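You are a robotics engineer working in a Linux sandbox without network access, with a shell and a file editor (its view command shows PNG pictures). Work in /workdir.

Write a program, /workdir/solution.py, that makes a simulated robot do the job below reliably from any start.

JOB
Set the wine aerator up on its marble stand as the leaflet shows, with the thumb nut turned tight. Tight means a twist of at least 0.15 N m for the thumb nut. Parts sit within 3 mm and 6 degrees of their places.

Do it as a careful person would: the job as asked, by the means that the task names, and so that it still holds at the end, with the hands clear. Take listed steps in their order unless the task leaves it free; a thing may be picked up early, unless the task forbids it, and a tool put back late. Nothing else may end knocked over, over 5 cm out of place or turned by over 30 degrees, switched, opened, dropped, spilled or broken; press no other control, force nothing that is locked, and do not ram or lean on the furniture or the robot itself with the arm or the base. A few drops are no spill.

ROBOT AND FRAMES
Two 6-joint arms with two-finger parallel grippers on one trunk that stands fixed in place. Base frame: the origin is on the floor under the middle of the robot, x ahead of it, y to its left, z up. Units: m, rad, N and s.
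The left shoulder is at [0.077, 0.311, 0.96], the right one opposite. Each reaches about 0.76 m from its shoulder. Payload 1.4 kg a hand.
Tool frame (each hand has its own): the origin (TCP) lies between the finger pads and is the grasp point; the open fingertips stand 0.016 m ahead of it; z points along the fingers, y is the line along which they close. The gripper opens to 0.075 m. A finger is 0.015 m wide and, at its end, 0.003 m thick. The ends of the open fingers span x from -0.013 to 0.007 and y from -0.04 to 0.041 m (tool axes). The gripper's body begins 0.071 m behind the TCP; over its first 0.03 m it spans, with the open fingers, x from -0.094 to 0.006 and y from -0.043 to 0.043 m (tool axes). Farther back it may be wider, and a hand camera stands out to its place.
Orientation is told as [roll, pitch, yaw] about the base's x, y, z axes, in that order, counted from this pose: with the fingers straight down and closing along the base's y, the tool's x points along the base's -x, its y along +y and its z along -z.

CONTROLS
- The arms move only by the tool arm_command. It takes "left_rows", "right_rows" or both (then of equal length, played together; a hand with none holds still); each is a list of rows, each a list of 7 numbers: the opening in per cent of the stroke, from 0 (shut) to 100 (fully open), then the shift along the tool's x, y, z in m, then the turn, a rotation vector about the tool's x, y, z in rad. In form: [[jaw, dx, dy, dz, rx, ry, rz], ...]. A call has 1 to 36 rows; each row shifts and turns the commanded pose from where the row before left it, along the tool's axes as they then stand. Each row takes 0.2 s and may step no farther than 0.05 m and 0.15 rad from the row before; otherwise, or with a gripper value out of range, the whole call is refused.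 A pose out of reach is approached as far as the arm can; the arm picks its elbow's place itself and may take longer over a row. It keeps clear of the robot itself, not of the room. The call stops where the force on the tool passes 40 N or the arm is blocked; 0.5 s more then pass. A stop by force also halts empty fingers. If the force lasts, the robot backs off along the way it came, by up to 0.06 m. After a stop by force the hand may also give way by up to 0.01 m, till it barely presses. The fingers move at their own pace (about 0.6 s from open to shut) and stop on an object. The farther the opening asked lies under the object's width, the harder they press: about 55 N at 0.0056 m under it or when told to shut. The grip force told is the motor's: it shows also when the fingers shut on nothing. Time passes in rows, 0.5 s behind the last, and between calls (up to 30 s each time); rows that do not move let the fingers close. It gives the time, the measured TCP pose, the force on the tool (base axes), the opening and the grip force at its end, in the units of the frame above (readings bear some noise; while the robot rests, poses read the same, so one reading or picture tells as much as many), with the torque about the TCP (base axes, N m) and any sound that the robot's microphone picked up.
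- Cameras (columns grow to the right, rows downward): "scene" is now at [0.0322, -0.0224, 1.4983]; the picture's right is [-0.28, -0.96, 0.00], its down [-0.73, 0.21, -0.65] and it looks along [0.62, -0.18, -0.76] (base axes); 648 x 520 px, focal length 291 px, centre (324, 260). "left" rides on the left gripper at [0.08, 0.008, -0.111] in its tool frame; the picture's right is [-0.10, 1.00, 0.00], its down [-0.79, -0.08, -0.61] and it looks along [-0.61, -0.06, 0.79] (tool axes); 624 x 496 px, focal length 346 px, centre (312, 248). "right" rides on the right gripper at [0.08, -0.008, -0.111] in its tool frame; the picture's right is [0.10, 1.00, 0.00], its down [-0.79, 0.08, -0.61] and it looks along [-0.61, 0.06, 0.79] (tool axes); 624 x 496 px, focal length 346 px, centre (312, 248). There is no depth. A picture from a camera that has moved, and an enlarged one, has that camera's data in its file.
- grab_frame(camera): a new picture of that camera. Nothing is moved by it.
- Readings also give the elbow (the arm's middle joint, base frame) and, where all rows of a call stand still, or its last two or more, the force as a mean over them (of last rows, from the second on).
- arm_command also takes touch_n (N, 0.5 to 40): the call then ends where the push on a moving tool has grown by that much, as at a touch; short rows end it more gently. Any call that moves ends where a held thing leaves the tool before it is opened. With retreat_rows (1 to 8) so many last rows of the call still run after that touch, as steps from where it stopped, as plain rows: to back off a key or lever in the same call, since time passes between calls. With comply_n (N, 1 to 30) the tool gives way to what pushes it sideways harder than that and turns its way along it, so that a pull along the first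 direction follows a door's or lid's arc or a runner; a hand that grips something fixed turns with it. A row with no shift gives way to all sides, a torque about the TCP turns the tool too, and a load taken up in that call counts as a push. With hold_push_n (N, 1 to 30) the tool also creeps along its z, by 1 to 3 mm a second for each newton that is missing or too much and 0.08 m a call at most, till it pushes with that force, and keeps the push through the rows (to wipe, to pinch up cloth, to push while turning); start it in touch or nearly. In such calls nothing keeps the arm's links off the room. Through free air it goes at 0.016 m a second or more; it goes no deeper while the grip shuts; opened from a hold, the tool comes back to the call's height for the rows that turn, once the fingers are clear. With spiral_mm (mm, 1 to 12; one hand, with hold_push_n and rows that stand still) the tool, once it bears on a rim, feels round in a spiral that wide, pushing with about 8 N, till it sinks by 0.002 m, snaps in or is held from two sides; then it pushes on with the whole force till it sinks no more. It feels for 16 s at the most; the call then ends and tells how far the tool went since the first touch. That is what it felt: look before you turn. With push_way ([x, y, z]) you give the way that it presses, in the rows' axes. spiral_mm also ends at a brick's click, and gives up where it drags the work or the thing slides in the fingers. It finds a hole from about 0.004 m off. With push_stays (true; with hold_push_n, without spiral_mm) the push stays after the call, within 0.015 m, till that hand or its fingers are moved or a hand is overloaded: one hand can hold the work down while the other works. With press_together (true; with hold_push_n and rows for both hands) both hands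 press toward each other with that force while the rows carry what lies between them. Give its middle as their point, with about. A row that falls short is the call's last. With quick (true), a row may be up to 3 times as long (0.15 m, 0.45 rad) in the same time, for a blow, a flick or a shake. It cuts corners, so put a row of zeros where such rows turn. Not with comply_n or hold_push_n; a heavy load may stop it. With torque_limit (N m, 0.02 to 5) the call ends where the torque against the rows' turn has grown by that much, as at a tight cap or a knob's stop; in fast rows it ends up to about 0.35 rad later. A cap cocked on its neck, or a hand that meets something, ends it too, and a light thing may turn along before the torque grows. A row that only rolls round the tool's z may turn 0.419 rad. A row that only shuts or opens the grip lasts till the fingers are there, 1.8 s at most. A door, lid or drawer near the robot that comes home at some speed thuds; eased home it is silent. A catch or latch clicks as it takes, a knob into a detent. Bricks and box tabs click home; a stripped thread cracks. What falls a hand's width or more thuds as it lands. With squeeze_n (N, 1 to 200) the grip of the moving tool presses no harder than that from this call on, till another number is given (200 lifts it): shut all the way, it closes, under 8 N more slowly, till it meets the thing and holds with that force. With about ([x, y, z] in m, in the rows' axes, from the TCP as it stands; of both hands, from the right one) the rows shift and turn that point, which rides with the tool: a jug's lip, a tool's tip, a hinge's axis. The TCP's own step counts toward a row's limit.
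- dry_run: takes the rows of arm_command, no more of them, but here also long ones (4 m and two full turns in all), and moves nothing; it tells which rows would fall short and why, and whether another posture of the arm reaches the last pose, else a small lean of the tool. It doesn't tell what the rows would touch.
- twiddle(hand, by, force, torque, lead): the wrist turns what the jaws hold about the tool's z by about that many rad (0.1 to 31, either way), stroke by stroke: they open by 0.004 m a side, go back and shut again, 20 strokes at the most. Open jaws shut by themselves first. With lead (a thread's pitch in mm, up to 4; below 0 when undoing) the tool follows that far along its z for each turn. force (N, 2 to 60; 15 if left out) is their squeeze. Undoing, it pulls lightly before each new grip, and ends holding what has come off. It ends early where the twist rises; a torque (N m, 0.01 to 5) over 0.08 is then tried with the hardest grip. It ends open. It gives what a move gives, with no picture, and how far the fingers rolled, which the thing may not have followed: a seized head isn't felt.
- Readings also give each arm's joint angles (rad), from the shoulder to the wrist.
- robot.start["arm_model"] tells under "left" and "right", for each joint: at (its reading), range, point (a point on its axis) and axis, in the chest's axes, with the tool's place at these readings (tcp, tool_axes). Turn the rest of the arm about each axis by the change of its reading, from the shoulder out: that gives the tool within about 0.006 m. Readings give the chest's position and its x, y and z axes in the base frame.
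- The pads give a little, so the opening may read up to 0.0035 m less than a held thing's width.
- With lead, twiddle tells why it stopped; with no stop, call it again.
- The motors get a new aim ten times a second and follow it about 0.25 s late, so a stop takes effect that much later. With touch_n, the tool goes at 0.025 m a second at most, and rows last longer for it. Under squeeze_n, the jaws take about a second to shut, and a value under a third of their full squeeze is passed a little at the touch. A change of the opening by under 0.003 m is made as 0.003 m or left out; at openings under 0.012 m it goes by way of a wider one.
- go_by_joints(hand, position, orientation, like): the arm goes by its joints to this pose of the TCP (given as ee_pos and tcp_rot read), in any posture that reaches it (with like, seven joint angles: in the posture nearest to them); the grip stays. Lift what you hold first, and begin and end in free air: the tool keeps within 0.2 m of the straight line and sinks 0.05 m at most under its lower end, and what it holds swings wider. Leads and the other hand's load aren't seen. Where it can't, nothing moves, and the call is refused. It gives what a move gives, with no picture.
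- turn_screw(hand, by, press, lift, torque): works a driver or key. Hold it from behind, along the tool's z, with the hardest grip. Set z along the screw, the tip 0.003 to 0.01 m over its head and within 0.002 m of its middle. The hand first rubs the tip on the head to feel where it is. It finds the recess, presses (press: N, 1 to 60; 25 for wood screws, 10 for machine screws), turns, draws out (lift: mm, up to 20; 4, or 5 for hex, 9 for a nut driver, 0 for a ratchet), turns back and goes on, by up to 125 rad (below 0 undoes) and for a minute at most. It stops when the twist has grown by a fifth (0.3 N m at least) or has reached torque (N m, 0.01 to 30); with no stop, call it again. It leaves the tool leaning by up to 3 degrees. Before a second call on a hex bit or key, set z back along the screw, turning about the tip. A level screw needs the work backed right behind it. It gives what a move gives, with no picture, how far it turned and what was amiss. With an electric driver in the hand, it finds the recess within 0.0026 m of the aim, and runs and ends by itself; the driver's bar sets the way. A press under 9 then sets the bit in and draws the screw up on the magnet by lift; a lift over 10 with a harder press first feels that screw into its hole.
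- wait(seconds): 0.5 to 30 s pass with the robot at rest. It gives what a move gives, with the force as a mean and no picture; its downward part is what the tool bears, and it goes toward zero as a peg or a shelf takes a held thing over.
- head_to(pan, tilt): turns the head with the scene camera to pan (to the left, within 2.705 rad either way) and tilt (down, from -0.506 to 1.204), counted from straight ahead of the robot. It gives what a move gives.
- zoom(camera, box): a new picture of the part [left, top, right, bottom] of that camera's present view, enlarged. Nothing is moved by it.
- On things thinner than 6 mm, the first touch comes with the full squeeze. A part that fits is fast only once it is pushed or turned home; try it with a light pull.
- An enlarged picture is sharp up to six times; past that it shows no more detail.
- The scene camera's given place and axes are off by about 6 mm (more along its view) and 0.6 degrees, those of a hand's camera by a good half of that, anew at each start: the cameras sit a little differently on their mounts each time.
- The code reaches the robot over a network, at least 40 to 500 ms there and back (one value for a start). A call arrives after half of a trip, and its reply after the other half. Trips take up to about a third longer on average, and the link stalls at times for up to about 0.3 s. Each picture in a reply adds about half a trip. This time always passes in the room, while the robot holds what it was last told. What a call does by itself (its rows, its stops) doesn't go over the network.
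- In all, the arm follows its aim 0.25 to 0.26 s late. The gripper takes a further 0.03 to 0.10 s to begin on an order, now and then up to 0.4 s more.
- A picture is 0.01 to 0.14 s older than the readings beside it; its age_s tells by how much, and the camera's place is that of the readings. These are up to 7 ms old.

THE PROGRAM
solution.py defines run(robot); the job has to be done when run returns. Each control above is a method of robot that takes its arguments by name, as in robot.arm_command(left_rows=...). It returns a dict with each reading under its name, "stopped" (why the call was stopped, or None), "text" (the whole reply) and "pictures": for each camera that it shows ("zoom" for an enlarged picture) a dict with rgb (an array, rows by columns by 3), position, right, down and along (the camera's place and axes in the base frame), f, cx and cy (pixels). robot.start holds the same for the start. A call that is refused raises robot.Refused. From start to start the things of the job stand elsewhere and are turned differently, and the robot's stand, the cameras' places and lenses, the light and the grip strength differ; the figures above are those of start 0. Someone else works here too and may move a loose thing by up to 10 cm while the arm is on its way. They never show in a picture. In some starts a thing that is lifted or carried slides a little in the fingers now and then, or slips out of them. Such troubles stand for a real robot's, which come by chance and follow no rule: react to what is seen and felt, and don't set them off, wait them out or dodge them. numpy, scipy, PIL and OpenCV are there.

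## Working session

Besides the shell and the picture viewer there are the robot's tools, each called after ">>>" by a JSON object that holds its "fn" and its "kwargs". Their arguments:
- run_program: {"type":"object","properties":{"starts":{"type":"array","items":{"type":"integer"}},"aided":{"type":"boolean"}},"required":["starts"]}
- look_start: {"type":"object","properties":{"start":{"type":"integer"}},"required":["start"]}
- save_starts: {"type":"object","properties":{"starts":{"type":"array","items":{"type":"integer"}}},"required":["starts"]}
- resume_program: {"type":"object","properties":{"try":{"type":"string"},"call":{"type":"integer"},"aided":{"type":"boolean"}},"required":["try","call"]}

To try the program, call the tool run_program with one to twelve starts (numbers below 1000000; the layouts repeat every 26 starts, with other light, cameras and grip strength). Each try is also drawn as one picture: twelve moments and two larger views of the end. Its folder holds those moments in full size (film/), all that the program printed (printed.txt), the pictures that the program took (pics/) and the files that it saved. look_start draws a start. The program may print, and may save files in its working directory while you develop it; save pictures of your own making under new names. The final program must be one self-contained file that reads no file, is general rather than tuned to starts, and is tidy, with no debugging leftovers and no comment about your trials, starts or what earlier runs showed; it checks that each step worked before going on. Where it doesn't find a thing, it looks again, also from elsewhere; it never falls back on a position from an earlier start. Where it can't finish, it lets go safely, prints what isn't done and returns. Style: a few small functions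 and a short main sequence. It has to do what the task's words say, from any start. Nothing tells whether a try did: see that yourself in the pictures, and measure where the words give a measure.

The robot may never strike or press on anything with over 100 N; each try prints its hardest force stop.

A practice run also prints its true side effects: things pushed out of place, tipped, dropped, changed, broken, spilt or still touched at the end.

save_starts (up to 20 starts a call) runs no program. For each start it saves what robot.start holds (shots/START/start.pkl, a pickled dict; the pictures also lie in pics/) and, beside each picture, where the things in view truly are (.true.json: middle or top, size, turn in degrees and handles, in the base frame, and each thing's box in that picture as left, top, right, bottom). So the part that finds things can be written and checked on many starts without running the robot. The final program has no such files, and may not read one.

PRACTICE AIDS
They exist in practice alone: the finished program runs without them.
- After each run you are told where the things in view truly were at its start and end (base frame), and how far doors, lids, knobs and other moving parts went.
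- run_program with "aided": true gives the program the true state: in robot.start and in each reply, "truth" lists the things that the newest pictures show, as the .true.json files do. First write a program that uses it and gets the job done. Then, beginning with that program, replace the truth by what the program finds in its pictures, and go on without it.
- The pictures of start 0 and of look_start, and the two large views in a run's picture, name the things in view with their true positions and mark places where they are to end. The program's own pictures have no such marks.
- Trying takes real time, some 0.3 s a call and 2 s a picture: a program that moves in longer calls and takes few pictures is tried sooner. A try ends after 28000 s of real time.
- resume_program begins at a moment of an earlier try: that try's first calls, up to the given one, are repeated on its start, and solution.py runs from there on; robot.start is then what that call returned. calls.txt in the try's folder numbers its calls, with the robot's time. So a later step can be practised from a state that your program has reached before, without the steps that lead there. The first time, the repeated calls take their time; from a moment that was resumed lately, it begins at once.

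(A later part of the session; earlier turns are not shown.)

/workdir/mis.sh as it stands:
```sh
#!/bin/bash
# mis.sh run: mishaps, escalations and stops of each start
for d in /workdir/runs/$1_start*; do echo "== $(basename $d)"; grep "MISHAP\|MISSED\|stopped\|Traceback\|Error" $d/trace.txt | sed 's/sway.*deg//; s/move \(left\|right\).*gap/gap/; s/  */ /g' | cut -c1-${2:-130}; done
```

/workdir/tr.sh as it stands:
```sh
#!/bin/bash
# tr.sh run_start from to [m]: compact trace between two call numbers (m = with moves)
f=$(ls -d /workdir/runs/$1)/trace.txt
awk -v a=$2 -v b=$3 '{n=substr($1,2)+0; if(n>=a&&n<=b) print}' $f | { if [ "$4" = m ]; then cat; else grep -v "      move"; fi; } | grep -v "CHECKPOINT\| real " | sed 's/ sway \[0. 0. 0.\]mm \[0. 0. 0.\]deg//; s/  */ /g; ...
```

>>> {"fn": "run_program", "kwargs": {"starts": [2,3,5,6,7,8,9,10,11,12,26,27], "aided": true}}

```text
start 2: the program ran to its end; ended at 568 s after 337 calls; force stops 0; side effects: none; picture: runs/018_start2/film.png
truly, at the start (base frame, m): marble aerator stand middle [0.469, -0.033, 0.88], turned -45.0 degrees; drip cup middle [0.362, 0.088, 0.778], turned 89.0 degrees; ring arm middle [0.336, 0.193, 0.779], turned 46.0 degrees; wine aerator middle [0.378, -0.085, 0.819], turned 66.0 degrees; sediment sieve middle [0.609, -0.225, 0.781], turned -87.0 degrees; thumb nut middle [0.257, 0.052, 0.778], turned -45.0 degrees; black work board middle [0.437, -0.058, 0.796], turned -45.0 degrees; record brush middle [0.382, 0.311, 0.771], turned -53.0 degrees; aerator leaflet middle [0.592, 0.083, 0.893], turned -45.0 degrees; coaster middle [0.283, 0.41, 0.763], turned -35.0 degrees
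truly, at the end (base frame, m): marble aerator stand middle [0.463, -0.03, 0.88], turned -47.0 degrees; drip cup middle [0.481, -0.049, 0.798], turned 87.0 degrees; ring arm middle [0.46, -0.027, 0.969], turned -47.0 degrees; wine aerator middle [0.48, -0.048, 0.957], turned 108.0 degrees; sediment sieve middle [0.48, -0.047, 1.005], turned -75.0 degrees; thumb nut middle [0.429, 0.006, 0.988], turned -86.0 degrees; coaster middle [0.198, 0.495, 0.763], turned -45.0 degrees; coaster middle [0.283, 0.41, 0.763], turned -35.0 degrees; bottle stopper middle [0.456, 0.506, 1.073], turned -35.0 degrees; power and volume knob middle [0.395, 0.588, 0.892], turned to -0.0 degrees (shut 0.0, open 240.0); whisky bottle middle [0.456, 0.506, 0.943], turned -35.0 degrees; record brush middle [0.382, 0.311, 0.771], turned -53.0 degrees; bottle stopper middle [0.544, 0.424, 1.009], turned -57.0 degrees; pickup head middle [0.451, 0.677, 0.915], turned to -4.1 degrees (shut -9.0, open 2.0); whisky bottle middle [0.544, 0.424, 0.911], turned -57.0 degrees; record player middle [0.346, 0.74, 0.858], turned -45.0 degrees
truly, parts that move: pickup head turns from -9 (shut) to 2 (open) degrees: -4.1 at the start, -4.1 to -4.1 on the way, -4.1 at the end; tonearm turns from 0 (shut) to 38 (open) degrees: -0 at the start, -0 to -0 on the way, -0 at the end; cue lever turns from 0 (shut) to 50 (open) degrees: 50 at the start, 50 to 50 on the way, 50 at the end; power and volume knob turns from 0 (shut) to 240 (open) degrees: -0 at the start, -0 to -0 on the way, -0 at the end; speed knob turns from 0 (shut) to 60 (open) degrees: 60 at the start, 60 to 60 on the way, 60 at the end

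start 3: the program ran to its end; ended at 704 s after 374 calls; force stops 0; side effects: none; picture: runs/018_start3/film.png
truly, at the start (base frame, m): marble aerator stand middle [0.505, -0.073, 0.88], turned -90.0 degrees; drip cup middle [0.409, 0.016, 0.778], turned -96.0 degrees; ring arm middle [0.491, 0.11, 0.779], turned 96.0 degrees; wine aerator middle [0.498, -0.226, 0.819], turned 175.0 degrees; sediment sieve middle [0.387, -0.108, 0.781], turned -95.0 degrees; thumb nut middle [0.415, 0.137, 0.778], turned -90.0 degrees; black work board middle [0.465, -0.068, 0.796], turned -90.0 degrees
truly, at the end (base frame, m): marble aerator stand middle [0.488, -0.065, 0.88], turned -77.0 degrees; drip cup middle [0.493, -0.09, 0.798], turned -97.0 degrees; ring arm middle [0.487, -0.06, 0.969], turned -78.0 degrees; wine aerator middle [0.492, -0.089, 0.957], turned -165.0 degrees; sediment sieve middle [0.492, -0.09, 1.005], turned -98.0 degrees; thumb nut middle [0.477, -0.016, 0.988], turned -116.0 degrees
truly, parts that move: middle table drawer slides from 0 (shut) to 330 (open) mm: 0 at the start, 0 to 0 on the way, 0 at the end

start 5: the program ran to its end; ended at 550 s after 349 calls; force stops 0; side effects: none; picture: runs/018_start5/film.png
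truly, at the start (base frame, m): marble aerator stand middle [0.508, -0.005, 0.88], turned -90.0 degrees; drip cup middle [0.399, 0.074, 0.778], turned -112.0 degrees; ring arm middle [0.518, 0.17, 0.779], turned -90.0 degrees; wine aerator middle [0.395, -0.049, 0.819], turned 67.0 degrees; sediment sieve middle [0.53, -0.181, 0.781], turned -4.0 degrees; thumb nut middle [0.558, 0.261, 0.771], turned -92.0 degrees; black work board middle [0.468, 0.0, 0.796], turned -90.0 degrees; aerator leaflet middle [0.678, -0.01, 0.893], turned -90.0 degrees
truly, at the end (base frame, m): marble aerator stand middle [0.51, -0.002, 0.88], turned -87.0 degrees; drip cup middle [0.511, -0.027, 0.798], turned -87.0 degrees; ring arm middle [0.51, 0.004, 0.969], turned -87.0 degrees; wine aerator middle [0.512, -0.026, 0.957], turned 70.0 degrees; sediment sieve middle [0.512, -0.025, 1.005], turned 14.0 degrees; thumb nut middle [0.508, 0.048, 0.988], turned -130.0 degrees
truly, parts that move: middle table drawer slides from 0 (shut) to 330 (open) mm: 0 at the start, 0 to 0 on the way, 0 at the end; left table drawer slides from 0 (shut) to 330 (open) mm: 0 at the start, 0 to 0 on the way, 0 at the end
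Trying again: stopped in row 1 (right hand): the held thing left the tool; the commanded pose is now the measured one

start 6: the program ran to its end; ended at 553 s after 306 calls; force stops 0; side effects: none; picture: runs/018_start6/film.png
truly, at the start (base frame, m): marble aerator stand middle [0.469, 0.108, 0.88], turned -45.0 degrees; drip cup middle [0.323, 0.063, 0.778], turned 137.0 degrees; ring arm middle [0.352, 0.239, 0.779], turned -45.0 degrees; wine aerator middle [0.433, -0.017, 0.819], turned -174.0 degrees; sediment sieve middle [0.574, -0.103, 0.781], turned 138.0 degrees; thumb nut middle [0.276, 0.18, 0.778], turned 129.0 degrees; black work board middle [0.437, 0.084, 0.796], turned -45.0 degrees; record brush middle [0.382, 0.453, 0.771], turned -53.0 degrees; aerator leaflet middle [0.592, 0.225, 0.893], turned -45.0 degrees; coaster middle [0.283, 0.552, 0.763], turned -35.0 degrees; screw cap middle [0.692, 0.302, 1.127], turned 135.0 degrees
truly, at the end (base frame, m): marble aerator stand middle [0.468, 0.109, 0.88], turned -46.0 degrees; drip cup middle [0.485, 0.091, 0.798], turned 77.0 degrees; ring arm middle [0.464, 0.112, 0.969], turned -46.0 degrees; wine aerator middle [0.485, 0.089, 0.957], turned -162.0 degrees; sediment sieve middle [0.485, 0.088, 1.005], turned 137.0 degrees; thumb nut middle [0.433, 0.144, 0.988], turned 91.0 degrees; coaster middle [0.283, 0.552, 0.763], turned -35.0 degrees; record brush middle [0.382, 0.453, 0.771], turned -53.0 degrees; coaster middle [0.198, 0.636, 0.763], turned -45.0 degrees; bottle stopper middle [0.456, 0.647, 1.073], turned -35.0 degrees; whisky bottle middle [0.456, 0.647, 0.943], turned -35.0 degrees; bottle stopper middle [0.544, 0.566, 1.009], turned -57.0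 degrees; whisky bottle middle [0.544, 0.566, 0.911], turned -57.0 degrees
truly, parts that move: middle table drawer slides from 0 (shut) to 330 (open) mm: 0 at the start, 0 to 0 on the way, 0 at the end; power and volume knob turns from 0 (shut) to 240 (open) degrees: -0 at the start, -0 to -0 on the way, -0 at the end

start 7: the program ran to its end; ended at 546 s after 366 calls; force stops 0; side effects: none; picture: runs/018_start7/film.png
truly, at the start (base frame, m): marble aerator stand middle [0.557, 0.018, 0.88], turned -86.0 degrees; drip cup middle [0.427, 0.004, 0.778], turned -147.0 degrees; ring arm middle [0.568, 0.22, 0.779], turned -90.0 degrees; wine aerator middle [0.422, -0.107, 0.819], turned -115.0 degrees; sediment sieve middle [0.492, -0.207, 0.779], turned 128.0 degrees; thumb nut middle [0.468, 0.255, 0.778], turned -90.0 degrees; black work board middle [0.518, 0.05, 0.796], turned -90.0 degrees
truly, at the end (base frame, m): marble aerator stand middle [0.558, 0.018, 0.88], turned -86.0 degrees; drip cup middle [0.559, -0.006, 0.798], turned -101.0 degrees; ring arm middle [0.557, 0.024, 0.969], turned -86.0 degrees; wine aerator middle [0.559, -0.007, 0.957], turned -111.0 degrees; sediment sieve middle [0.559, -0.007, 1.005], turned -161.0 degrees; thumb nut middle [0.554, 0.068, 0.988], turned -105.0 degrees
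truly, parts that move: middle table drawer slides from 0 (shut) to 330 (open) mm: 0 at the start, 0 to 0 on the way, 0 at the end; left table drawer slides from 0 (shut) to 330 (open) mm: 0 at the start, 0 to 0 on the way, 0 at the end; right table drawer slides from 0 (shut) to 330 (open) mm: 0 at the start, 0 to 0 on the way, 0 at the end

start 8: the program ran to its end; ended at 514 s after 332 calls; force stops 0; side effects: none; picture: runs/018_start8/film.png
truly, at the start (base frame, m): marble aerator stand middle [0.49, -0.06, 0.88], turned -45.0 degrees; drip cup middle [0.331, -0.036, 0.778], turned -45.0 degrees; ring arm middle [0.373, 0.071, 0.779], turned -45.0 degrees; wine aerator middle [0.471, -0.193, 0.819], turned -83.0 degrees; sediment sieve middle [0.575, -0.308, 0.781], turned 120.0 degrees; thumb nut middle [0.367, -0.089, 0.778], turned 38.0 degrees; black work board middle [0.459, -0.085, 0.796], turned -45.0 degrees; record brush middle [0.417, 0.276, 0.771], turned -53.0 degrees; aerator leaflet middle [0.628, 0.048, 0.893], turned -45.0 degrees; coaster middle [0.318, 0.375, 0.763], turned -35.0 degrees
truly, at the end (base frame, m): marble aerator stand middle [0.49, -0.059, 0.88], turned -45.0 degrees; drip cup middle [0.508, -0.077, 0.798], turned 30.0 degrees; ring arm middle [0.487, -0.055, 0.969], turned -45.0 degrees; wine aerator middle [0.508, -0.076, 0.957], turned -84.0 degrees; sediment sieve middle [0.509, -0.076, 1.005], turned 135.0 degrees; thumb nut middle [0.455, -0.024, 0.988], turned 89.0 degrees; coaster middle [0.233, 0.46, 0.763], turned -45.0 degrees; coaster middle [0.318, 0.375, 0.763], turned -35.0 degrees; power and volume knob middle [0.431, 0.552, 0.892], turned to -0.0 degrees (shut 0.0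, open 240.0); bottle stopper middle [0.491, 0.47, 1.073], turned -35.0 degrees; whisky bottle middle [0.491, 0.47, 0.943], turned -35.0 degrees; record brush middle [0.417, 0.276, 0.771], turned -53.0 degrees; pickup head middle [0.486, 0.642, 0.915], turned to -4.1 degrees (shut -9.0, open 2.0); bottle stopper middle [0.58, 0.389, 1.009], turned -57.0 degrees; record player middle [0.382, 0.704, 0.858], turned -45.0 degrees; whisky bottle middle [0.58, 0.389, 0.911], turned -57.0 degrees
truly, parts that move: power and volume knob turns from 0 (shut) to 240 (open) degrees: -0 at the start, -0 to -0 on the way, -0 at the end; pickup head turns from -9 (shut) to 2 (open) degrees: -4.1 at the start, -4.1 to -4.1 on the way, -4.1 at the end; speed knob turns from 0 (shut) to 60 (open) degrees: 60 at the start, 60 to 60 on the way, 60 at the end; turntable platter turns from 0 (shut) to 360 (open) degrees: -0 at the start, -0 to -0 on the way, -0 at the end
Trying again: the ring arm is not where it was

start 9: the program ran to its end; ended at 501 s after 333 calls; force stops 0; side effects: none; picture: runs/018_start9/film.png
truly, at the start (base frame, m): marble aerator stand middle [0.504, 0.036, 0.88], turned -90.0 degrees; drip cup middle [0.384, 0.077, 0.778], turned -94.0 degrees; ring arm middle [0.515, 0.211, 0.779], turned -90.0 degrees; wine aerator middle [0.502, -0.118, 0.819], turned 110.0 degrees; sediment sieve middle [0.459, -0.219, 0.778], turned 9.0 degrees; thumb nut middle [0.454, 0.214, 0.778], turned 162.0 degrees; black work board middle [0.464, 0.041, 0.796], turned -90.0 degrees; aerator leaflet middle [0.678, -0.01, 0.893], turned -90.0 degrees
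truly, at the end (base frame, m): marble aerator stand middle [0.506, 0.036, 0.88], turned -91.0 degrees; drip cup middle [0.506, 0.011, 0.798], turned -137.0 degrees; ring arm middle [0.505, 0.041, 0.969], turned -91.0 degrees; wine aerator middle [0.505, 0.011, 0.957], turned 124.0 degrees; sediment sieve middle [0.506, 0.012, 1.005], turned 84.0 degrees; thumb nut middle [0.506, 0.086, 0.988], turned 175.0 degrees
truly, parts that move: middle table drawer slides from 0 (shut) to 330 (open) mm: 0 at the start, 0 to 0 on the way, 0 at the end; left table drawer slides from 0 (shut) to 330 (open) mm: 0 at the start, 0 to 0 on the way, 0 at the end; right table drawer slides from 0 (shut) to 330 (open) mm: 0 at the start, 0 to 0 on the way, 0 at the end

start 10: the program ran to its end; ended at 640 s after 319 calls; force stops 0; side effects: none; picture: runs/018_start10/film.png
truly, at the start (base frame, m): marble aerator stand middle [0.458, 0.045, 0.88], turned -90.0 degrees; drip cup middle [0.357, 0.131, 0.778], turned 91.0 degrees; ring arm middle [0.468, 0.22, 0.779], turned -90.0 degrees; wine aerator middle [0.465, -0.114, 0.819], turned 160.0 degrees; sediment sieve middle [0.371, -0.199, 0.781], turned 99.0 degrees; thumb nut middle [0.341, 0.032, 0.778], turned -70.0 degrees; black work board middle [0.418, 0.05, 0.796], turned -90.0 degrees; aerator leaflet middle [0.628, 0.04, 0.893], turned -90.0 degrees; tumbler middle [0.63, -0.46, 0.806], turned -90.0 degrees; middle table drawer middle [0.513, 0.05, 0.639], slid to 0.0 (shut 0.0, open 0.33); dip dish middle [0.62, -0.31, 0.78], turned -90.0 degrees; right table drawer middle [0.513, -0.537, 0.639], slid to 0.0 (shut 0.0, open 0.33)
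truly, at the end (base frame, m): marble aerator stand middle [0.46, 0.049, 0.88], turned -87.0 degrees; drip cup middle [0.462, 0.024, 0.798], turned 125.0 degrees; ring arm middle [0.46, 0.054, 0.969], turned -87.0 degrees; wine aerator middle [0.462, 0.024, 0.957], turned 179.0 degrees; sediment sieve middle [0.462, 0.025, 1.005], turned 119.0 degrees; thumb nut middle [0.458, 0.099, 0.988], turned -86.0 degrees
truly, parts that move: middle table drawer slides from 0 (shut) to 330 (open) mm: 0 at the start, 0 to 0 on the way, 0 at the end; right table drawer slides from 0 (shut) to 330 (open) mm: 0 at the start, 0 to 0 on the way, 0 at the end; left table drawer slides from 0 (shut) to 330 (open) mm: 0 at the start, 0 to 0 on the way, 0 at the end

start 11: the program ran to its end; ended at 192 s after 167 calls; force stops 0; side effects: none; picture: runs/018_start11/film.png
truly, at the start (base frame, m): marble aerator stand middle [0.467, 0.035, 0.88], turned -45.0 degrees; drip cup middle [0.534, -0.081, 0.778], turned -122.0 degrees; ring arm middle [0.341, 0.164, 0.779], turned 118.0 degrees; wine aerator middle [0.343, -0.022, 0.819], turned -91.0 degrees; sediment sieve middle [0.491, -0.184, 0.781], turned 75.0 degrees; thumb nut middle [0.255, 0.121, 0.778], turned -45.0 degrees; black work board middle [0.435, 0.01, 0.796], turned -45.0 degrees; aerator leaflet middle [0.592, 0.154, 0.893], turned -45.0 degrees; record brush middle [0.382, 0.382, 0.771], turned -53.0 degrees; screw cap middle [0.692, 0.231, 1.127], turned 135.0 degrees; middle table drawer middle [0.504, 0.08, 0.639], slid to 0.0 (shut 0.0, open 0.33); coaster middle [0.283, 0.481, 0.763], turned -35.0 degrees; bottle stopper middle [0.544, 0.495, 1.009], turned -57.0 degrees
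truly, at the end (base frame, m): marble aerator stand middle [0.467, 0.035, 0.88], turned -45.0 degrees; drip cup middle [0.534, -0.081, 0.778], turned -122.0 degrees; ring arm middle [0.341, 0.164, 0.779], turned 118.0 degrees; wine aerator middle [0.343, -0.022, 0.819], turned -91.0 degrees; sediment sieve middle [0.491, -0.184, 0.781], turned 75.0 degrees; thumb nut middle [0.255, 0.121, 0.778], turned -45.0 degrees; coaster middle [0.283, 0.481, 0.763], turned -35.0 degrees; coaster middle [0.198, 0.566, 0.763], turned -45.0 degrees; bottle stopper middle [0.456, 0.576, 1.073], turned -35.0 degrees; record brush middle [0.382, 0.382, 0.771], turned -53.0 degrees; whisky bottle middle [0.456, 0.576, 0.943], turned -35.0 degrees; bottle stopper middle [0.544, 0.495, 1.009], turned -57.0 degrees; whisky bottle middle [0.544, 0.495, 0.911], turned -57.0 degrees; pickup head middle [0.451, 0.748, 0.915], turned to -4.1 degrees (shut -9.0, open 2.0); cue lever middle [0.488, 0.744, 0.898], turned to 50.0 degrees (shut 0.0, open 50.0)
truly, parts that move: middle table drawer slides from 0 (shut) to 330 (open) mm: 0 at the start, 0 to 0 on the way, 0 at the end; pickup head turns from -9 (shut) to 2 (open) degrees: -4.1 at the start, -4.1 to -4.1 on the way, -4.1 at the end; cue lever turns from 0 (shut) to 50 (open) degrees: 50 at the start, 50 to 50 on the way, 50 at the end
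Trying again: the drip cup cannot be gripped where it lies
Trying again: the drip cup is not where it was
Trying again: the drip cup cannot be gripped where it lies
Trying again: the drip cup is not where it was
Trying again: the drip cup is not where it was
Trying again: the drip cup is not where it was
Trying again: the drip cup is not where it was
Trying again: the drip cup is not where it was
Not done: place the drip cup, place the ring arm, place the thumb nut, tighten the thumb nut, place the aerator, place the sieve

start 12: the program ran to its end; ended at 500 s after 330 calls; force stops 0; side effects: none; picture: runs/018_start12/film.png
truly, at the start (base frame, m): marble aerator stand middle [0.508, -0.005, 0.88], turned -90.0 degrees; drip cup middle [0.388, 0.016, 0.778], turned -87.0 degrees; ring arm middle [0.518, 0.17, 0.779], turned -90.0 degrees; wine aerator middle [0.533, -0.233, 0.819], turned 173.0 degrees; sediment sieve middle [0.447, -0.216, 0.781], turned -96.0 degrees; thumb nut middle [0.408, 0.142, 0.778], turned -176.0 degrees
truly, at the end (base frame, m): marble aerator stand middle [0.511, -0.002, 0.88], turned -87.0 degrees; drip cup middle [0.512, -0.026, 0.798], turned -53.0 degrees; ring arm middle [0.511, 0.003, 0.969], turned -88.0 degrees; wine aerator middle [0.513, -0.027, 0.957], turned -151.0 degrees; sediment sieve middle [0.513, -0.026, 1.005], turned -103.0 degrees; thumb nut middle [0.509, 0.048, 0.988], turned 177.0 degrees
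truly, parts that move: middle table drawer slides from 0 (shut) to 330 (open) mm: 0 at the start, 0 to 0 on the way, 0 at the end; left table drawer slides from 0 (shut) to 330 (open) mm: 0 at the start, 0 to 0 on the way, 0 at the end; right table drawer slides from 0 (shut) to 330 (open) mm: 0 at the start, 0 to 0 on the way, 0 at the end

start 26: the program ran to its end; ended at 496 s after 330 calls; force stops 0; side effects: none; picture: runs/018_start26/film.png
truly, at the start (base frame, m): marble aerator stand middle [0.508, -0.005, 0.88], turned -90.0 degrees; drip cup middle [0.413, 0.125, 0.778], turned -90.0 degrees; ring arm middle [0.518, 0.17, 0.779], turned -90.0 degrees; wine aerator middle [0.417, -0.202, 0.819], turned 158.0 degrees; sediment sieve middle [0.519, -0.187, 0.781], turned 6.0 degrees; thumb nut middle [0.372, -0.006, 0.778], turned 147.0 degrees
truly, at the end (base frame, m): marble aerator stand middle [0.509, -0.005, 0.88], turned -90.0 degrees; drip cup middle [0.508, -0.029, 0.798], turned -45.0 degrees; ring arm middle [0.509, 0.001, 0.969], turned -90.0 degrees; wine aerator middle [0.508, -0.028, 0.957], turned 140.0 degrees; sediment sieve middle [0.508, -0.028, 1.005], turned -14.0 degrees; thumb nut middle [0.509, 0.045, 0.988], turned 149.0 degrees
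truly, parts that move: middle table drawer slides from 0 (shut) to 330 (open) mm: 0 at the start, 0 to 0 on the way, 0 at the end; left table drawer slides from 0 (shut) to 330 (open) mm: 0 at the start, 0 to 0 on the way, 0 at the end; right table drawer slides from 0 (shut) to 330 (open) mm: 0 at the start, 0 to 0 on the way, 0 at the end

start 27: the program ran to its end; ended at 594 s after 381 calls; force stops 0; side effects: none; picture: runs/018_start27/film.png
truly, at the start (base frame, m): marble aerator stand middle [0.458, 0.045, 0.88], turned -90.0 degrees; drip cup middle [0.363, 0.175, 0.778], turned -90.0 degrees; ring arm middle [0.468, 0.22, 0.779], turned -90.0 degrees; wine aerator middle [0.423, -0.083, 0.819], turned -113.0 degrees; sediment sieve middle [0.364, -0.206, 0.78], turned 53.0 degrees; thumb nut middle [0.307, 0.108, 0.772], turned 19.0 degrees; black work board middle [0.418, 0.05, 0.796], turned -90.0 degrees; aerator leaflet middle [0.628, 0.04, 0.893], turned -90.0 degrees; tumbler middle [0.63, -0.46, 0.806], turned -90.0 degrees; dip dish middle [0.62, -0.31, 0.78], turned -90.0 degrees; right table drawer middle [0.513, -0.537, 0.639], slid to 0.0 (shut 0.0, open 0.33); middle table drawer middle [0.513, 0.05, 0.639], slid to 0.0 (shut 0.0, open 0.33)
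truly, at the end (base frame, m): marble aerator stand middle [0.458, 0.046, 0.88], turned -89.0 degrees; drip cup middle [0.459, 0.022, 0.798], turned -60.0 degrees; ring arm middle [0.458, 0.051, 0.969], turned -90.0 degrees; wine aerator middle [0.459, 0.021, 0.957], turned -100.0 degrees; sediment sieve middle [0.459, 0.02, 1.005], turned 155.0 degrees; thumb nut middle [0.458, 0.096, 0.988], turned -128.0 degrees
truly, parts that move: right table drawer slides from 0 (shut) to 330 (open) mm: 0 at the start, 0 to 0 on the way, 0 at the end; middle table drawer slides from 0 (shut) to 330 (open) mm: 0 at the start, 0 to 0 on the way, 0 at the end
Trying again: the ring arm does not sit in its place
```

```bash
cd /workdir; ./mis.sh 018 110 | grep -v "torque against\|stopped.*torque" | head -70; ./tr.sh 018_start11 0 75
```

```text
== 018_start10
== 018_start11
[17 31s] fit right x1.5 cup0.40 MISSED
[18 31s] MISHAP the drip cup cannot be gripped where it lies
[24 39s] fit scene x6.0 cup0.26 MISSED
[25 39s] fit scene x6.0 cup0.22 MISSED
[39 54s] fit right x3.0 cup0.33 MISSED
[40 54s] fit right x1.7 cup0.40 MISSED
[40 54s] MISHAP the drip cup is not where it was
[55 72s] fit right x1.6 cup0.38 MISSED
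[56 72s] MISHAP the drip cup cannot be gripped where it lies
[62 80s] fit scene x6.0 cup0.30 MISSED
[63 80s] fit scene x6.0 cup0.19 MISSED
[72 90s] fit right x1.6 cup0.39 MISSED
[75 94s] fit right x1.6 cup0.20 MISSED
[76 94s] fit right x1.0 cup0.20 MISSED
[77 94s] MISHAP the drip cup is not where it was
[83 103s] fit scene x6.0 cup0.35 MISSED
[84 103s] fit scene x6.0 cup0.49 MISSED
[93 114s] fit right x1.6 cup0.50 MISSED
[98 119s] fit right x3.0 cup0.19 MISSED
[99 119s] fit right x1.8 cup0.43 MISSED
[99 119s] MISHAP the drip cup is not where it was
[105 126s] fit scene x6.0 cup0.28 MISSED
[115 136s] fit right x1.6 cup0.43 MISSED
[119 140s] fit right x3.0 cup0.30 MISSED
[120 140s] fit right x1.7 cup0.43 MISSED
[120 140s] MISHAP the drip cup is not where it was
[126 148s] fit scene x6.0 cup0.28 MISSED
[136 157s] fit right x1.6 cup0.41 MISSED
[141 162s] fit right x2.9 cup0.31 MISSED
[142 162s] fit right x1.7 cup0.41 MISSED
[142 162s] MISHAP the drip cup is not where it was
[148 170s] fit scene x6.0 cup0.49 MISSED
[163 184s] fit right x3.0 cup0.33 MISSED
[164 184s] fit right x1.7 cup0.29 MISSED
[164 184s] MISHAP the drip cup is not where it was
== 018_start12
== 018_start2
== 018_start26
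== 018_start27
[74 102s] MISHAP the ring arm does not sit in its place
[123 163s] fit right x1.0 stand0.45 MISSED
[127 169s] fit right x1.6 nut0.37 MISSED
[128 169s] fit right x1.0 nut0.43 MISSED
== 018_start3
[149 263s] fit right x3.0 stand0.56 arm0.56 nut0.50 MISSED
[174 315s] fit right x3.0 stand0.48 arm0.47 nut0.47 MISSED
[317 606s] fit right x1.3 arm0.34 stand0.55 aerator0.90 MISSED
== 018_start5
[26 41s] gap 0.0126 stopped in row 1 (right hand): the held thing left the tool; the commanded pose is now the
[26 41s] MISHAP stopped in row 1 (right hand): the held thing left the tool; the commanded pose is now the mea
== 018_start6
== 018_start7
== 018_start8
[53 82s] fit right x1.7 arm0.07 MISSED
[54 82s] fit right x1.4 arm0.09 MISSED
[54 82s] MISHAP the ring arm is not where it was
[61 91s] fit scene x6.0 arm0.00 MISSED
[62 91s] fit scene x4.6 arm0.00 MISSED
[316 496s] fit right x1.6 aerator0.88 stand0.86 sieve0.29 MISSED
== 018_start9
[83 107s] fit scene x6.0 nut0.00 MISSED
[84 107s] fit scene x6.0 nut0.00 MISSED
[5] found stand 0.8964 p[462.4 40. 770.] yaw-45.7 tilt0.0
[6] fit scene x5.9 stand0.91 sway [-5. -1.9 7.7]mm [0.2 -0.1 -0.1]deg 
[7] found board 0.8805 p[430.9 16.2 770.] yaw-45.8 tilt0.0
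[8] fit scene x2.9 board0.88 stand0.90 sway [2.1 0. -0.3]mm [-0. 0.1 0.]deg 
[9] fit scene x5.9 stand0.92 
[13] found ring arm 0.9265 p[359.7 131.4 769.8] yaw118.4 tilt0.9
[13] found aerator 0.8123 p[340.3 -14.9 769.9] yaw-46.0 tilt0.9
[13] found holder 0.9502 p[492.9 -112.4 770.] yaw-44.7 tilt0.0
[13] found drip cup 0.6133 p[487.4 -180.6 769.9] yaw-45.9 tilt0.9
[13] found sieve 0.2004 p[358.7 -15.6 770.] yaw-45.9 tilt1.3
[13] found thumb nut 0.7106 p[251.5 128.3 769.9] yaw-45.9 tilt1.3
[13] vs truth: stand [-4. 5. 1.] cup[-43 -105 0] arm[1 1 1] nut[0 2 0] aerator[0 2 0]
[13] plan drip cup right 1.237 (7,3) False
[15] fit right x1.0 stand0.86 sway [-6. 3.7 2.7]mm [0.3 -1.5 1.6]deg 
[15] fit right x1.0 stand0.86 sway [-5.5 7.6 2.6]mm [0.2 -1.6 1.7]deg 
[17] fit right x1.5 cup0.40 sway [-5.4 -3.4 1.]mm [0.7 -0.5 -0.4]deg MISSED
[18] fit right x1.0 cup0.58 sway [-5.1 -2.2 0.7]mm [0.7 -0.5 -0.4]deg 
[18] MISHAP the drip cup cannot be gripped where it lies
[22] fit scene x5.9 stand0.92 
[23] fit scene x6.0 holder0.93 
[24] fit scene x6.0 cup0.26 MISSED
[25] fit scene x6.0 cup0.22 MISSED
[26] fit scene x6.0 arm0.86 
[27] fit scene x6.0 nut0.90 
[28] fit scene x6.0 aerator0.87 
[32] found drip cup 0.6111 p[487.4 -180.4 770.] yaw-45.8 tilt0.9
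[32] found sieve 0.473 p[526.6 -73.7 770.6] yaw-46.0 tilt5.3
[32] vs truth: stand [-4. 5. 1.] cup[-43 -105 1] arm[1 1 2] nut[0 2 1] aerator[0 1 1]
[32] plan drip cup right 1.24 (7,3) False
[34] fit right x1.6 cup0.54 sway [-0.7 0.1 -0.2]mm [0. 0.1 0.]deg 
[39] fit right x3.0 cup0.33 sway [0.2 -1.2 -0.7]mm [-0. 0.1 -0.1]deg MISSED
[40] fit right x1.7 cup0.40 sway [0.1 -1.9 -0.3]mm [-0.1 0.1 -0.2]deg MISSED
[40] MISHAP the drip cup is not where it was
[44] fit scene x5.9 stand0.91 
[45] fit scene x6.0 holder0.93 
[46] fit scene x6.0 cup0.54 
[47] fit scene x6.0 arm0.85 
[48] fit scene x6.0 nut0.91 
[49] fit scene x6.0 aerator0.89 
[53] found sieve 0.1707 p[358.8 -15.8 770.] yaw-45.9 tilt2.1
[53] vs truth: stand [-4. 5. 1.] cup[-45 -104 3] arm[0 1 2] nut[0 2 1] aerator[-1 1 1]
[53] plan drip cup right 1.109 (7,3) False
[55] fit right x1.6 cup0.38 sway [0.2 -0.9 0.2]mm [-0. -0. -0.1]deg MISSED
[56] fit right x1.0 cup0.58 sway [0.2 -0.1 -0.1]mm [0. 0. -0.]deg 
[56] MISHAP the drip cup cannot be gripped where it lies
[60] fit scene x5.9 stand0.92 
[61] fit scene x6.0 holder0.93 
[62] fit scene x6.0 cup0.30 MISSED
[63] fit scene x6.0 cup0.19 MISSED
[64] fit scene x6.0 arm0.86 
[65] fit scene x6.0 nut0.91 
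[66] fit scene x6.0 aerator0.89 
[70] found drip cup 0.6162 p[487.4 -180.4 770.] yaw-45.8 tilt0.9
[70] found sieve 0.1732 p[358.8 -15.9 770.] yaw-45.9 tilt2.1
[70] vs truth: stand [-4. 5. 1.] cup[-43 -105 0] arm[0 1 2] nut[0 2 1] aerator[-1 1 1]
[70] plan drip cup right 1.242 (7,3) False
[72] fit right x1.6 cup0.39 sway [-0.1 -0.3 -0.]mm [0. -0. -0.]deg MISSED
[73] fit right x1.0 cup0.59 sway [0. -0.2 -0.1]mm [0. 0. 0.]deg 
[73] plan drip cup right 2.181 (9,3) False
[75] fit right x1.6 cup0.20 sway [-0.3 -1.1 -1.2]mm [-0.1 0.1 -0.1]deg MISSED
```

View /workdir/runs/018_start11/film.png

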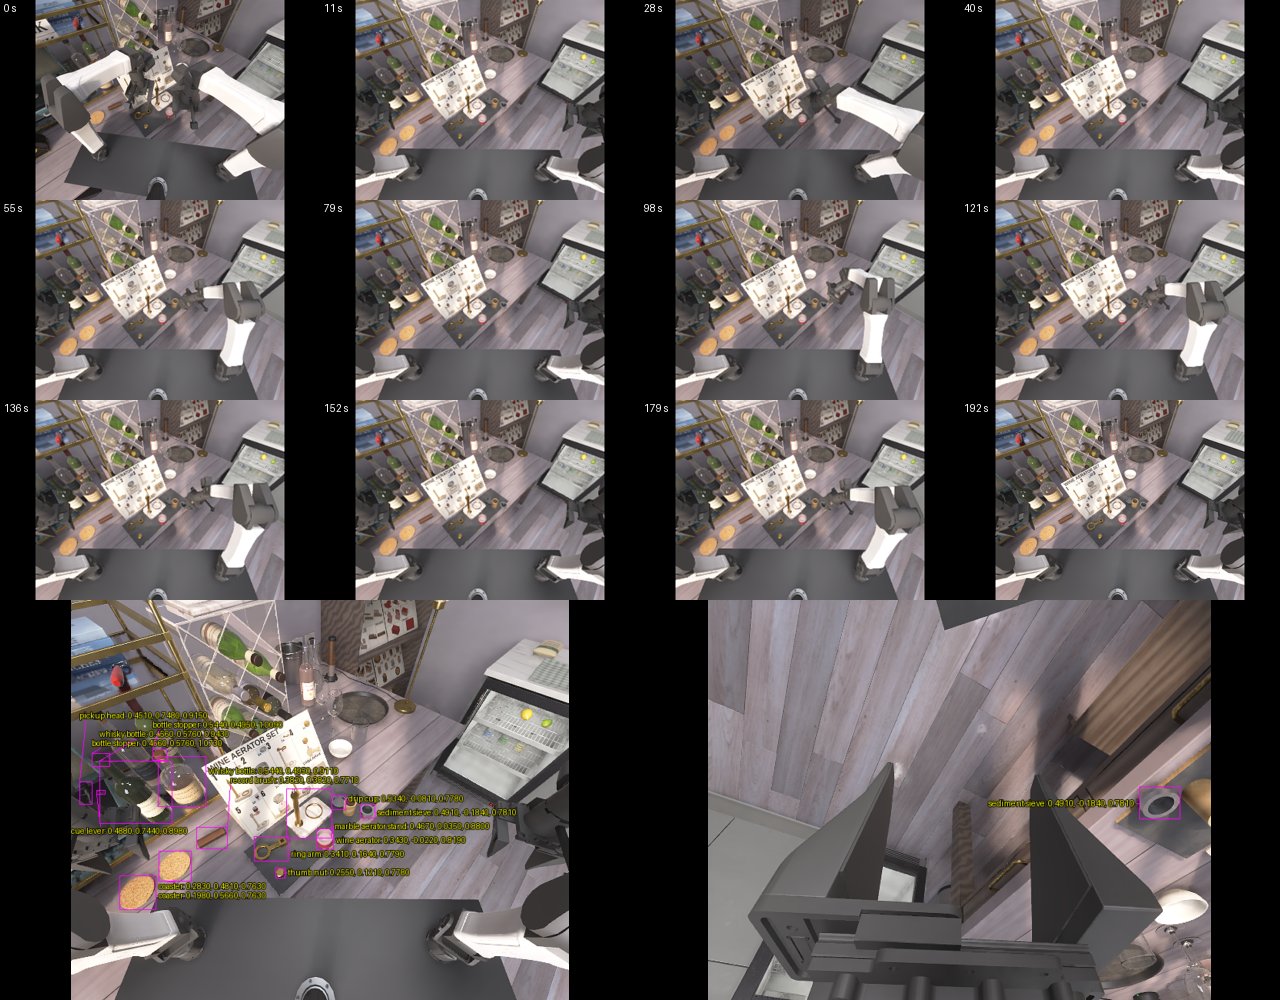

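```bash
cd /workdir && cat mont.py t3.py t4.py t5.py emu.py viz.py; ls runs/018_start11/pics | head -30
```

```text
import sys
from PIL import Image, ImageDraw
def mont(files,out,cols=2,scale=1.0,label=True):
    ims=[Image.open(f).convert('RGB') if isinstance(f,str) else Image.fromarray(f) for f in files]
    w=int(max(i.width for i in ims)*scale);h=int(max(i.height for i in ims)*scale)
    rows=(len(ims)+cols-1)//cols
    M=Image.new('RGB',(w*cols,h*rows))
    for k,i in enumerate(ims):
        i=i.resize((int(i.width*scale),int(i.height*scale)),Image.LANCZOS)
        if label and isinstance(files[k],str):
            ImageDraw.Draw(i).text((3,3),'/'.join(files[k].split('/')[-3:]),fill=(255,255,0))
        M.paste(i,((k%cols)*w,(k//cols)*h))
    M.save(out)
if __name__=='__main__':
    mont(sys.argv[4:],sys.argv[1],int(sys.argv[2]),float(sys.argv[3]))
import job,cell as C,harness,sys,time,os
from job import *
from emu import Emu
import arms
os.chdir('tmp')
def note(*a): print('   ',' '.join(harness.fmt(x) for x in a))
job.note=C.note=note
def fake(s,moves,**k):
    for m in moves: s.reading=s.reading@frame(m[:3],turn(m[3:]))
arms.Hand.command=fake
for n in map(int,sys.argv[1:]):
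    print('start',n);rb=Emu(n);cell=Cell(rb);t=time.time()
    take_stock(cell);print(' t',time.time()-t, 'holder',None if cell.holder.local is None else (inv(cell.board.pose)@cell.holder.pose)[:3,3])
    for p in cell.parts:
        try:
            if p.local is not None: plan(cell,p)
        except Mishap as e: print(e)
        p.put(p.home,p.base)
        if p is cell.nut: print('    strokes',[len(stroke_of(cell,h)) for h in cell.hands])
    print(' t',time.time()-t)
import job,cell as C,harness,sys,time,os
from job import *
from emu import Emu
import arms
os.chdir('tmp')
S={}
def note(*a):
    if a[0]=='found': S[a[1]]=a[2]
    if a[0] in('found board','found stand'): S[a[0][6:]]=a[1]
job.note=C.note=note
def fake(s,moves,**k):
    for m in moves: s.reading=s.reading@frame(m[:3],turn(m[3:]))
arms.Hand.command=fake
N={'stand':'marble aerator stand','sieve':'sediment sieve','aerator':'wine aerator'}
for n in map(int,sys.argv[1:]):
    rb=Emu(n);cell=Cell(rb)
    take_stock(cell);T=rb.truth;d0=cell.stand.middle-T[N['stand']]['centre'];out=[]
    for p in cell.parts:
        t=T[N.get(p.name,p.name)]
        out.append(f"{p.name.split()[-1]} {S[p.name]:.2f} "+('NONE' if p.local is None else f"{np.abs(p.middle-t['centre']-d0).max()*1000:.0f}mm t{np.degrees(np.arccos(p.pose[2,2])):.0f}/{t['tilt']}"))
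    print(n,f"b{S['board']:.2f} s{S['stand']:.2f}",' | '.join(out),f"holder {S['holder']:.2f}",None if cell.holder.local is None else ((inv(cell.board.pose)@cell.holder.pose)[:2,3]*1000).round(),flush=True)
import job,cell as C,harness,sys,time,os,seeing,viz
from job import *
from emu import Emu
import arms
os.chdir('tmp')
def note(*a): print('   ',' '.join(harness.fmt(x) for x in a))
job.note=C.note=note
seeing.Look._fit=seeing.Look.fit
def fit(s,*more):
    r=s._fit(*more)
    txt=' '.join(f"{t.name.split()[-1]}{seeing.share([o for o in s.found if o.body in s.family(t)]):.2f}" for t in s.doubts)
    note('fit',f'x{s.view.f/s.eye.lens["f"]:.1f}',txt,'sway',s.sway.scale@s.sway.x,[b.pose[:3,3].round(4) for b in s.bodies.values()][:2])
    return r
seeing.Look.fit=fit
for n in map(int,sys.argv[1:]):
    print(n);rb=Emu(n);cell=Cell(rb);survey(cell);print(rb.truth['marble aerator stand']['centre'])
    for k in range(2):
        cell.head.unsure=1;examine(cell,cell.head,{cell.stand:(0.003,0.02)})
        cell.head.unsure=1;examine(cell,cell.head,{cell.board:(0.003,0.01),cell.stand:(0.003,0.02)})
"""dev only: offline head camera from the tiles of run 008"""
import glob,cv2,json,pickle,numpy as np
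from dev import rawpic
class Emu:
    class Refused(Exception): pass
    def __init__(s,n):
        d=f'/workdir/runs/008_start{n}'
        s.start=pickle.load(open(f'/workdir/shots/{n}/start.pkl','rb'))
        s.wide=rawpic(sorted(glob.glob(d+'/pics/*_scene.png'))[-1])
        Z=[rawpic(f) for f in sorted(glob.glob(d+'/pics/*_zoom.png'))]
        s.big=np.vstack([np.hstack([z['rgb'] for z in Z[4*j:4*j+4]]) for j in range(3)]); s.z=Z[0]
        s.truth={t['name']:t for t in json.load(open(f'/workdir/shots/{n}/pics/000_scene.true.json'))['things']}; s.count=0
        L=[];f=open(d+'/log.pkl','rb')
        while True:
            try:L.append(pickle.load(f))
            except EOFError:break
        s.last=L[-1]['state']
    def head_to(s,**k): return s.last
    def grab_frame(s,camera): return {'pictures':{'scene':s.wide}}
    def zoom(s,camera,box):
        s.count+=1
        w=s.wide;k=648/(box[2]-box[0]);p=dict(w,f=w['f']*k,cx=(w['cx']-box[0])*k,cy=(w['cy']-box[1])*k)
        def warp(im,c):
            a=c['f']/p['f'];im=cv2.GaussianBlur(im,(0,0),max(0.01,0.9*np.sqrt(max(a*a-1,0))))
            return cv2.warpAffine(im,np.array([[a,0,c['cx']-.5-a*(p['cx']-.5)],[0,a,c['cy']-.5-a*(p['cy']-.5)]]),(648,520),flags=cv2.INTER_LINEAR|cv2.WARP_INVERSE_MAP)
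        m=warp(np.full(s.big.shape,255,np.uint8),s.z)>250
        im=np.where(m,warp(s.big,s.z),warp(w['rgb'],w)).astype(float)
        p['rgb']=(im+np.random.randn(*im.shape)*(2 if k<5 else 0)).clip(0,255).astype(np.uint8)
        return {'pictures':{'zoom':p}}
NAMES={'stand':'marble aerator stand','cup':'drip cup','arm':'ring arm','aerator':'wine aerator','sieve':'sediment sieve','nut':'thumb nut','board':'black work board'}
from geo import *
def overlay(view,bodies,others=(),scale=1,text=None):
    im=cv2.resize(view.rgb,None,fx=scale,fy=scale,interpolation=cv2.INTER_CUBIC)
    for o in outlines([view],bodies,others,2000):
        for u,s_ in zip((o.u+.5)*scale-.5,o.weight>.9):
            cv2.circle(im,tuple(int(x) for x in np.round(u*16)),10,(0,255,0) if s_ else (0,255,255),-1,cv2.LINE_AA,4)
    if text: cv2.putText(im,text,(4,16),0,0.55,(255,0,0),2)
    return im
000_left.json
000_left.png
000_right.json
000_right.png
000_scene.json
000_scene.png
006_scene.json
006_scene.png
007_zoom.json
007_zoom.png
008_zoom.json
008_zoom.png
009_zoom.json
009_zoom.png
010_zoom.json
010_zoom.png
011_zoom.json
011_zoom.png
012_zoom.json
012_zoom.png
014_zoom.json
014_zoom.png
015_zoom.json
015_zoom.png
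016_zoom.json
016_zoom.png
019_right.json
019_right.png
021_zoom.json
021_zoom.png
```

```bash
cd /workdir && python mont.py tmp/m.png 2 1 runs/018_start11/pics/014_zoom.png runs/018_start11/pics/015_zoom.png; sed -n 1,20p runs/018_start11/calls.txt | cut -c1-150
```

```text
1 5.2 s arm_command
2 9.9 s arm_command
3 11.1 s head_to
4 11.2 s grab_frame
5 11.4 s zoom
6 13.5 s zoom
7 14.1 s zoom
8 15.4 s zoom
9 16.1 s zoom
10 16.6 s zoom
11 16.8 s zoom
12 17.0 s zoom
13 17.2 s zoom
14 27.5 s arm_command
15 27.6 s grab_frame
16 31.1 s arm_command
17 31.2 s zoom
18 31.9 s zoom
19 34.5 s arm_command
20 35.9 s arm_command
```

View /workdir/tmp/m.png

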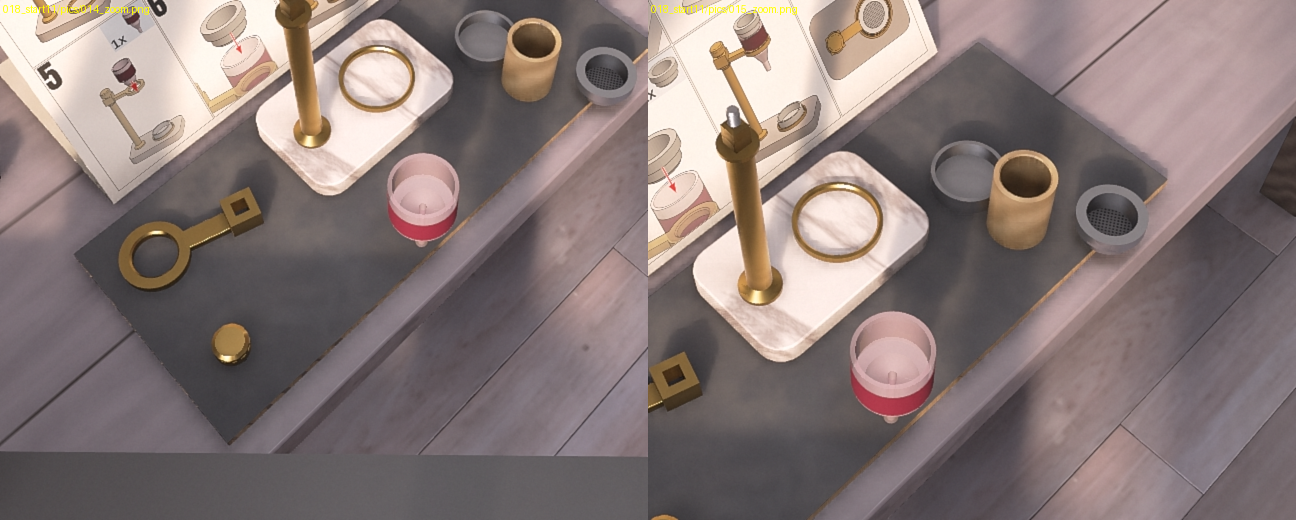

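```bash
cd /workdir && ./tr.sh 018_start5 20 40 m; echo; ./tr.sh 018_start27 55 80 m | grep -v "fit "; echo; grep "TRUE marble\|CHECK\|stroke" runs/018_start3/trace.txt | sed 's/  */ /g' | cut -c1-120
```

```text
[20] move right 1 d [-2.4 1.2 -0.2]mm [-0. -0.5 0.]deg F [-3.6 -3.5 -0.3] T [-0.02 0.03 -0.02] gap 0.075 
[21] fit right x2.9 cup0.79 sway [1.1 -0.7 0.1]mm [0. -0.1 -0.1]deg 
[22] move right 2 d [0.2 1.6 11.8]mm [-0. -0. 0.1]deg F [-4.2 -4.9 0.5] T [-0.03 0.04 -0.01] gap 0.075 
[23] move right 1 d [0. 0. 0.]mm [0. 0. 0.]deg F [-3.3 -4.8 -0.1] T [0.02 -0.02 0.01] gap 0.0553 
[23] gripped 0.0553
[24] TRUE drip cup [0.4, 0.073, 0.778] -> [0.4, 0.073, 0.804] yaw -113 tilt 0
[24] move right 3 d [-12.6 1.3 -26.9]mm [0. -0. -0.]deg F [0.1 0.4 -2.9] T [0.06 -0.04 0.03] gap 0.0553 
[25] fit right x2.5 cup0.72 sway [1. -1.1 -1.5]mm [-0. 0. -0.2]deg 
[26] TRUE drip cup [0.4, 0.073, 0.804] -> [0.4, 0.073, 0.778] yaw -115 tilt 0
[26] move right 21 d [8.9 -124. -76.7]mm [-13.5 1. -26.2]deg F [-1.1 -2. -2.2] T [0.09 -0.02 -0.01] gap 0.0126 stopped in row 1 (right hand): the held thing left the tool
[26] MISHAP stopped in row 1 (right hand): the held thing left the tool; the commanded pose is now the measured one
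[27] move right 1 d [0. 0. 0.]mm [0. 0. 0.]deg F [0.7 -1.1 1.] T [-0.01 0.01 -0.01] gap 0.0274 
[28] move right 4 d [0.5 0.8 -39.6]mm [0. -0. -0.]deg F [4.8 4.4 -0.5] T [0.04 -0.05 0.] gap 0.0274 
[29] move right 4 d [-16.5 1.9 -37.3]mm [-0. 0.2 -0.1]deg F [0.4 -0.2 -3.6] T [0.07 -0.08 0.02] gap 0.0274 
[30] move right 21 d [285.1 -472.3 -187.7]mm [18.4 23.8 68.4]deg F [2.7 -1.3 2.9] T [-0.03 -0.03 -0.02] gap 0.0274 
[31] fit scene x5.8 stand0.87 
[32] fit scene x6.0 holder0.87 
[33] fit scene x6.0 arm0.92 
[34] fit scene x6.0 nut0.90 
[35] fit scene x6.0 aerator0.88 
[36] fit scene x6.0 sieve0.92 
[40] found drip cup 0.8285 p[393.6 75.7 770.2] yaw-90.2 tilt0.2
[40] vs truth: stand [-6. 3. 1.] cup[-1 0 1] arm[0 0 1] nut[-5 -1 7] aerator[0 0 0] sieve[1 -1 -1]
[40] plan drip cup right 1.212 (9,1) False

[55] move left 3 d [1.4 0.6 12.3]mm [0.3 -0.2 0.2]deg F [-5.3 0. 2.6] T [-0.01 0.03 -0.01] gap 0.0472 
[56] move left 1 d [-0.6 1. -0.5]mm [0.2 -0. -0.]deg F [1. -0.5 1.2] T [-0.01 0.06 0.03] gap 0.0472 
[57] move left 1 d [0. 0. 0.]mm [0. 0. 0.]deg F [0.8 -0.2 -0.4] T [0.04 0. 0.02] gap 0.0251 
[57] gripped 0.0251
[58] TRUE ring arm [0.468, 0.22, 0.779] -> [0.465, 0.22, 0.82] yaw -90 tilt 1
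[58] move left 4 d [-30.9 -1.5 -34.1]mm [-0. -0. 0.]deg F [1.3 0.7 -4.3] T [0. -0.03 0.01] gap 0.0251 
[60] TRUE ring arm [0.465, 0.22, 0.82] -> [0.455, 0.051, 1.027] yaw -91 tilt 1
[60] move left 17 d [-161.6 -183.6 -132.6]mm [1.2 -0.1 -0.9]deg F [2.9 -2. 2.] T [0.05 0.11 -0.11] gap 0.0251 
[61] left [3.1 -1.2 -58.4]mm [-0.3 0.3 0.6]deg
[62] TRUE ring arm [0.455, 0.051, 1.027] -> [0.458, 0.05, 1.001] yaw -90 tilt 1
[62] move left 4 d [13. -0.1 19.6]mm [-0.2 0.2 -0.7]deg F [1.6 -1.7 0.9] T [0.12 0.06 -0.02] gap 0.0251 
[63] left [0.5 -0.3 -33.1]mm [-0.5 -0.2 -0.]deg
[64] TRUE ring arm [0.458, 0.05, 1.001] -> [0.459, 0.051, 0.99] yaw -90 tilt 1
[64] move left 2 d [6.3 0.3 7.8]mm [0.4 -0.2 -0.3]deg F [3.2 -2. 0.] T [0.07 0.09 -0.06] gap 0.0251 
[65] left [0.2 -1.3 -21.9]mm [-0.5 -0.3 -0.3]deg
[66] move left 1 d [-0.8 -1.1 -0.9]mm [0.6 -0.3 -0.]deg F [4.4 -3.4 1.6] T [0.11 0. -0.01] gap 0.0251 
[67] left [0.2 -0.6 -22.3]mm [0.1 0.2 -0.3]deg
[68] TRUE ring arm [0.458, 0.05, 0.991] -> [0.458, 0.05, 0.983] yaw -90 tilt 0
[68] move left 3 d [5.9 -0.2 7.1]mm [0.1 0.2 0.2]deg F [1.9 -1.3 0.9] T [0.11 0.1 0.02] gap 0.0251 
[69] left [0.2 0.2 -14.3]mm [0.2 0.1 -0.1]deg
[70] TRUE ring arm [0.458, 0.05, 0.983] -> [0.458, 0.05, 0.97] yaw -90 tilt 0
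[70] move left 4 d [9.3 0.8 10.8]mm [-0.1 0.1 0.2]deg F [1.3 -0.3 1.4] T [0.09 0.09 0.] gap 0.0251 
[71] left [0.4 0.3 -0.9]mm [0.3 0.2 -0.1]deg
[72] move left 1 d [0. 0. 0.]mm [0. 0. 0.]deg F [-4.2 2.4 -3.] T [0.08 0.03 -0.01] gap 0.0482 
[73] move left 5 d [-0.7 -2. -55.2]mm [0. 0.1 -0.1]deg F [1.3 0.6 -4.4] T [-0.04 -0.08 -0.06] gap 0.0482 
[74] seat ring arm [-0.2 0.3 2.5]mm [2. -0.5 0.1]deg
[74] MISHAP the ring arm does not sit in its place
[75] move left 4 d [-0.2 -1.5 -40.1]mm [0. 0.1 -0.]deg F [3.4 -1.1 -0.8] T [-0.05 -0.02 -0.06] gap 0.0482 
[76] move left 4 d [-26.6 -2.4 -29.9]mm [0.1 0.1 -0.]deg F [-4.1 4.3 -5.2] T [-0.03 -0.05 -0.01] gap 0.0482 
[77] move left 15 d [177.8 369.9 63.2]mm [-9.9 41.7 -17.2]deg F [3. 2.7 2.3] T [0.07 -0.04 0.05] gap 0.0482 
[80] seat drip cup [0.1 0.5 -0.3]mm [-0.1 -0.1 0.]deg

[13 10s] CHECKPOINT 13 call 13
[48 80s] CHECKPOINT 48 call 48
[72 126s] CHECKPOINT 72 call 72
[110 190s] CHECKPOINT 110 call 110
[138 238s] CHECKPOINT 138 call 138
[143 252s] stroke right 25 p[ 6. 0.2 19.4] yaw2.3 tilt126.0
[147 262s] TRUE marble aerator stand [0.505, -0.073, 0.88] -> [0.5, -0.07, 0.88] yaw -86 tilt 0
[172 314s] TRUE marble aerator stand [0.5, -0.07, 0.88] -> [0.495, -0.068, 0.88] yaw -82 tilt 0
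[303 578s] CHECKPOINT 303 call 303
[344 648s] CHECKPOINT 344 call 344
[374 701s] CHECKPOINT 374 call 374
```

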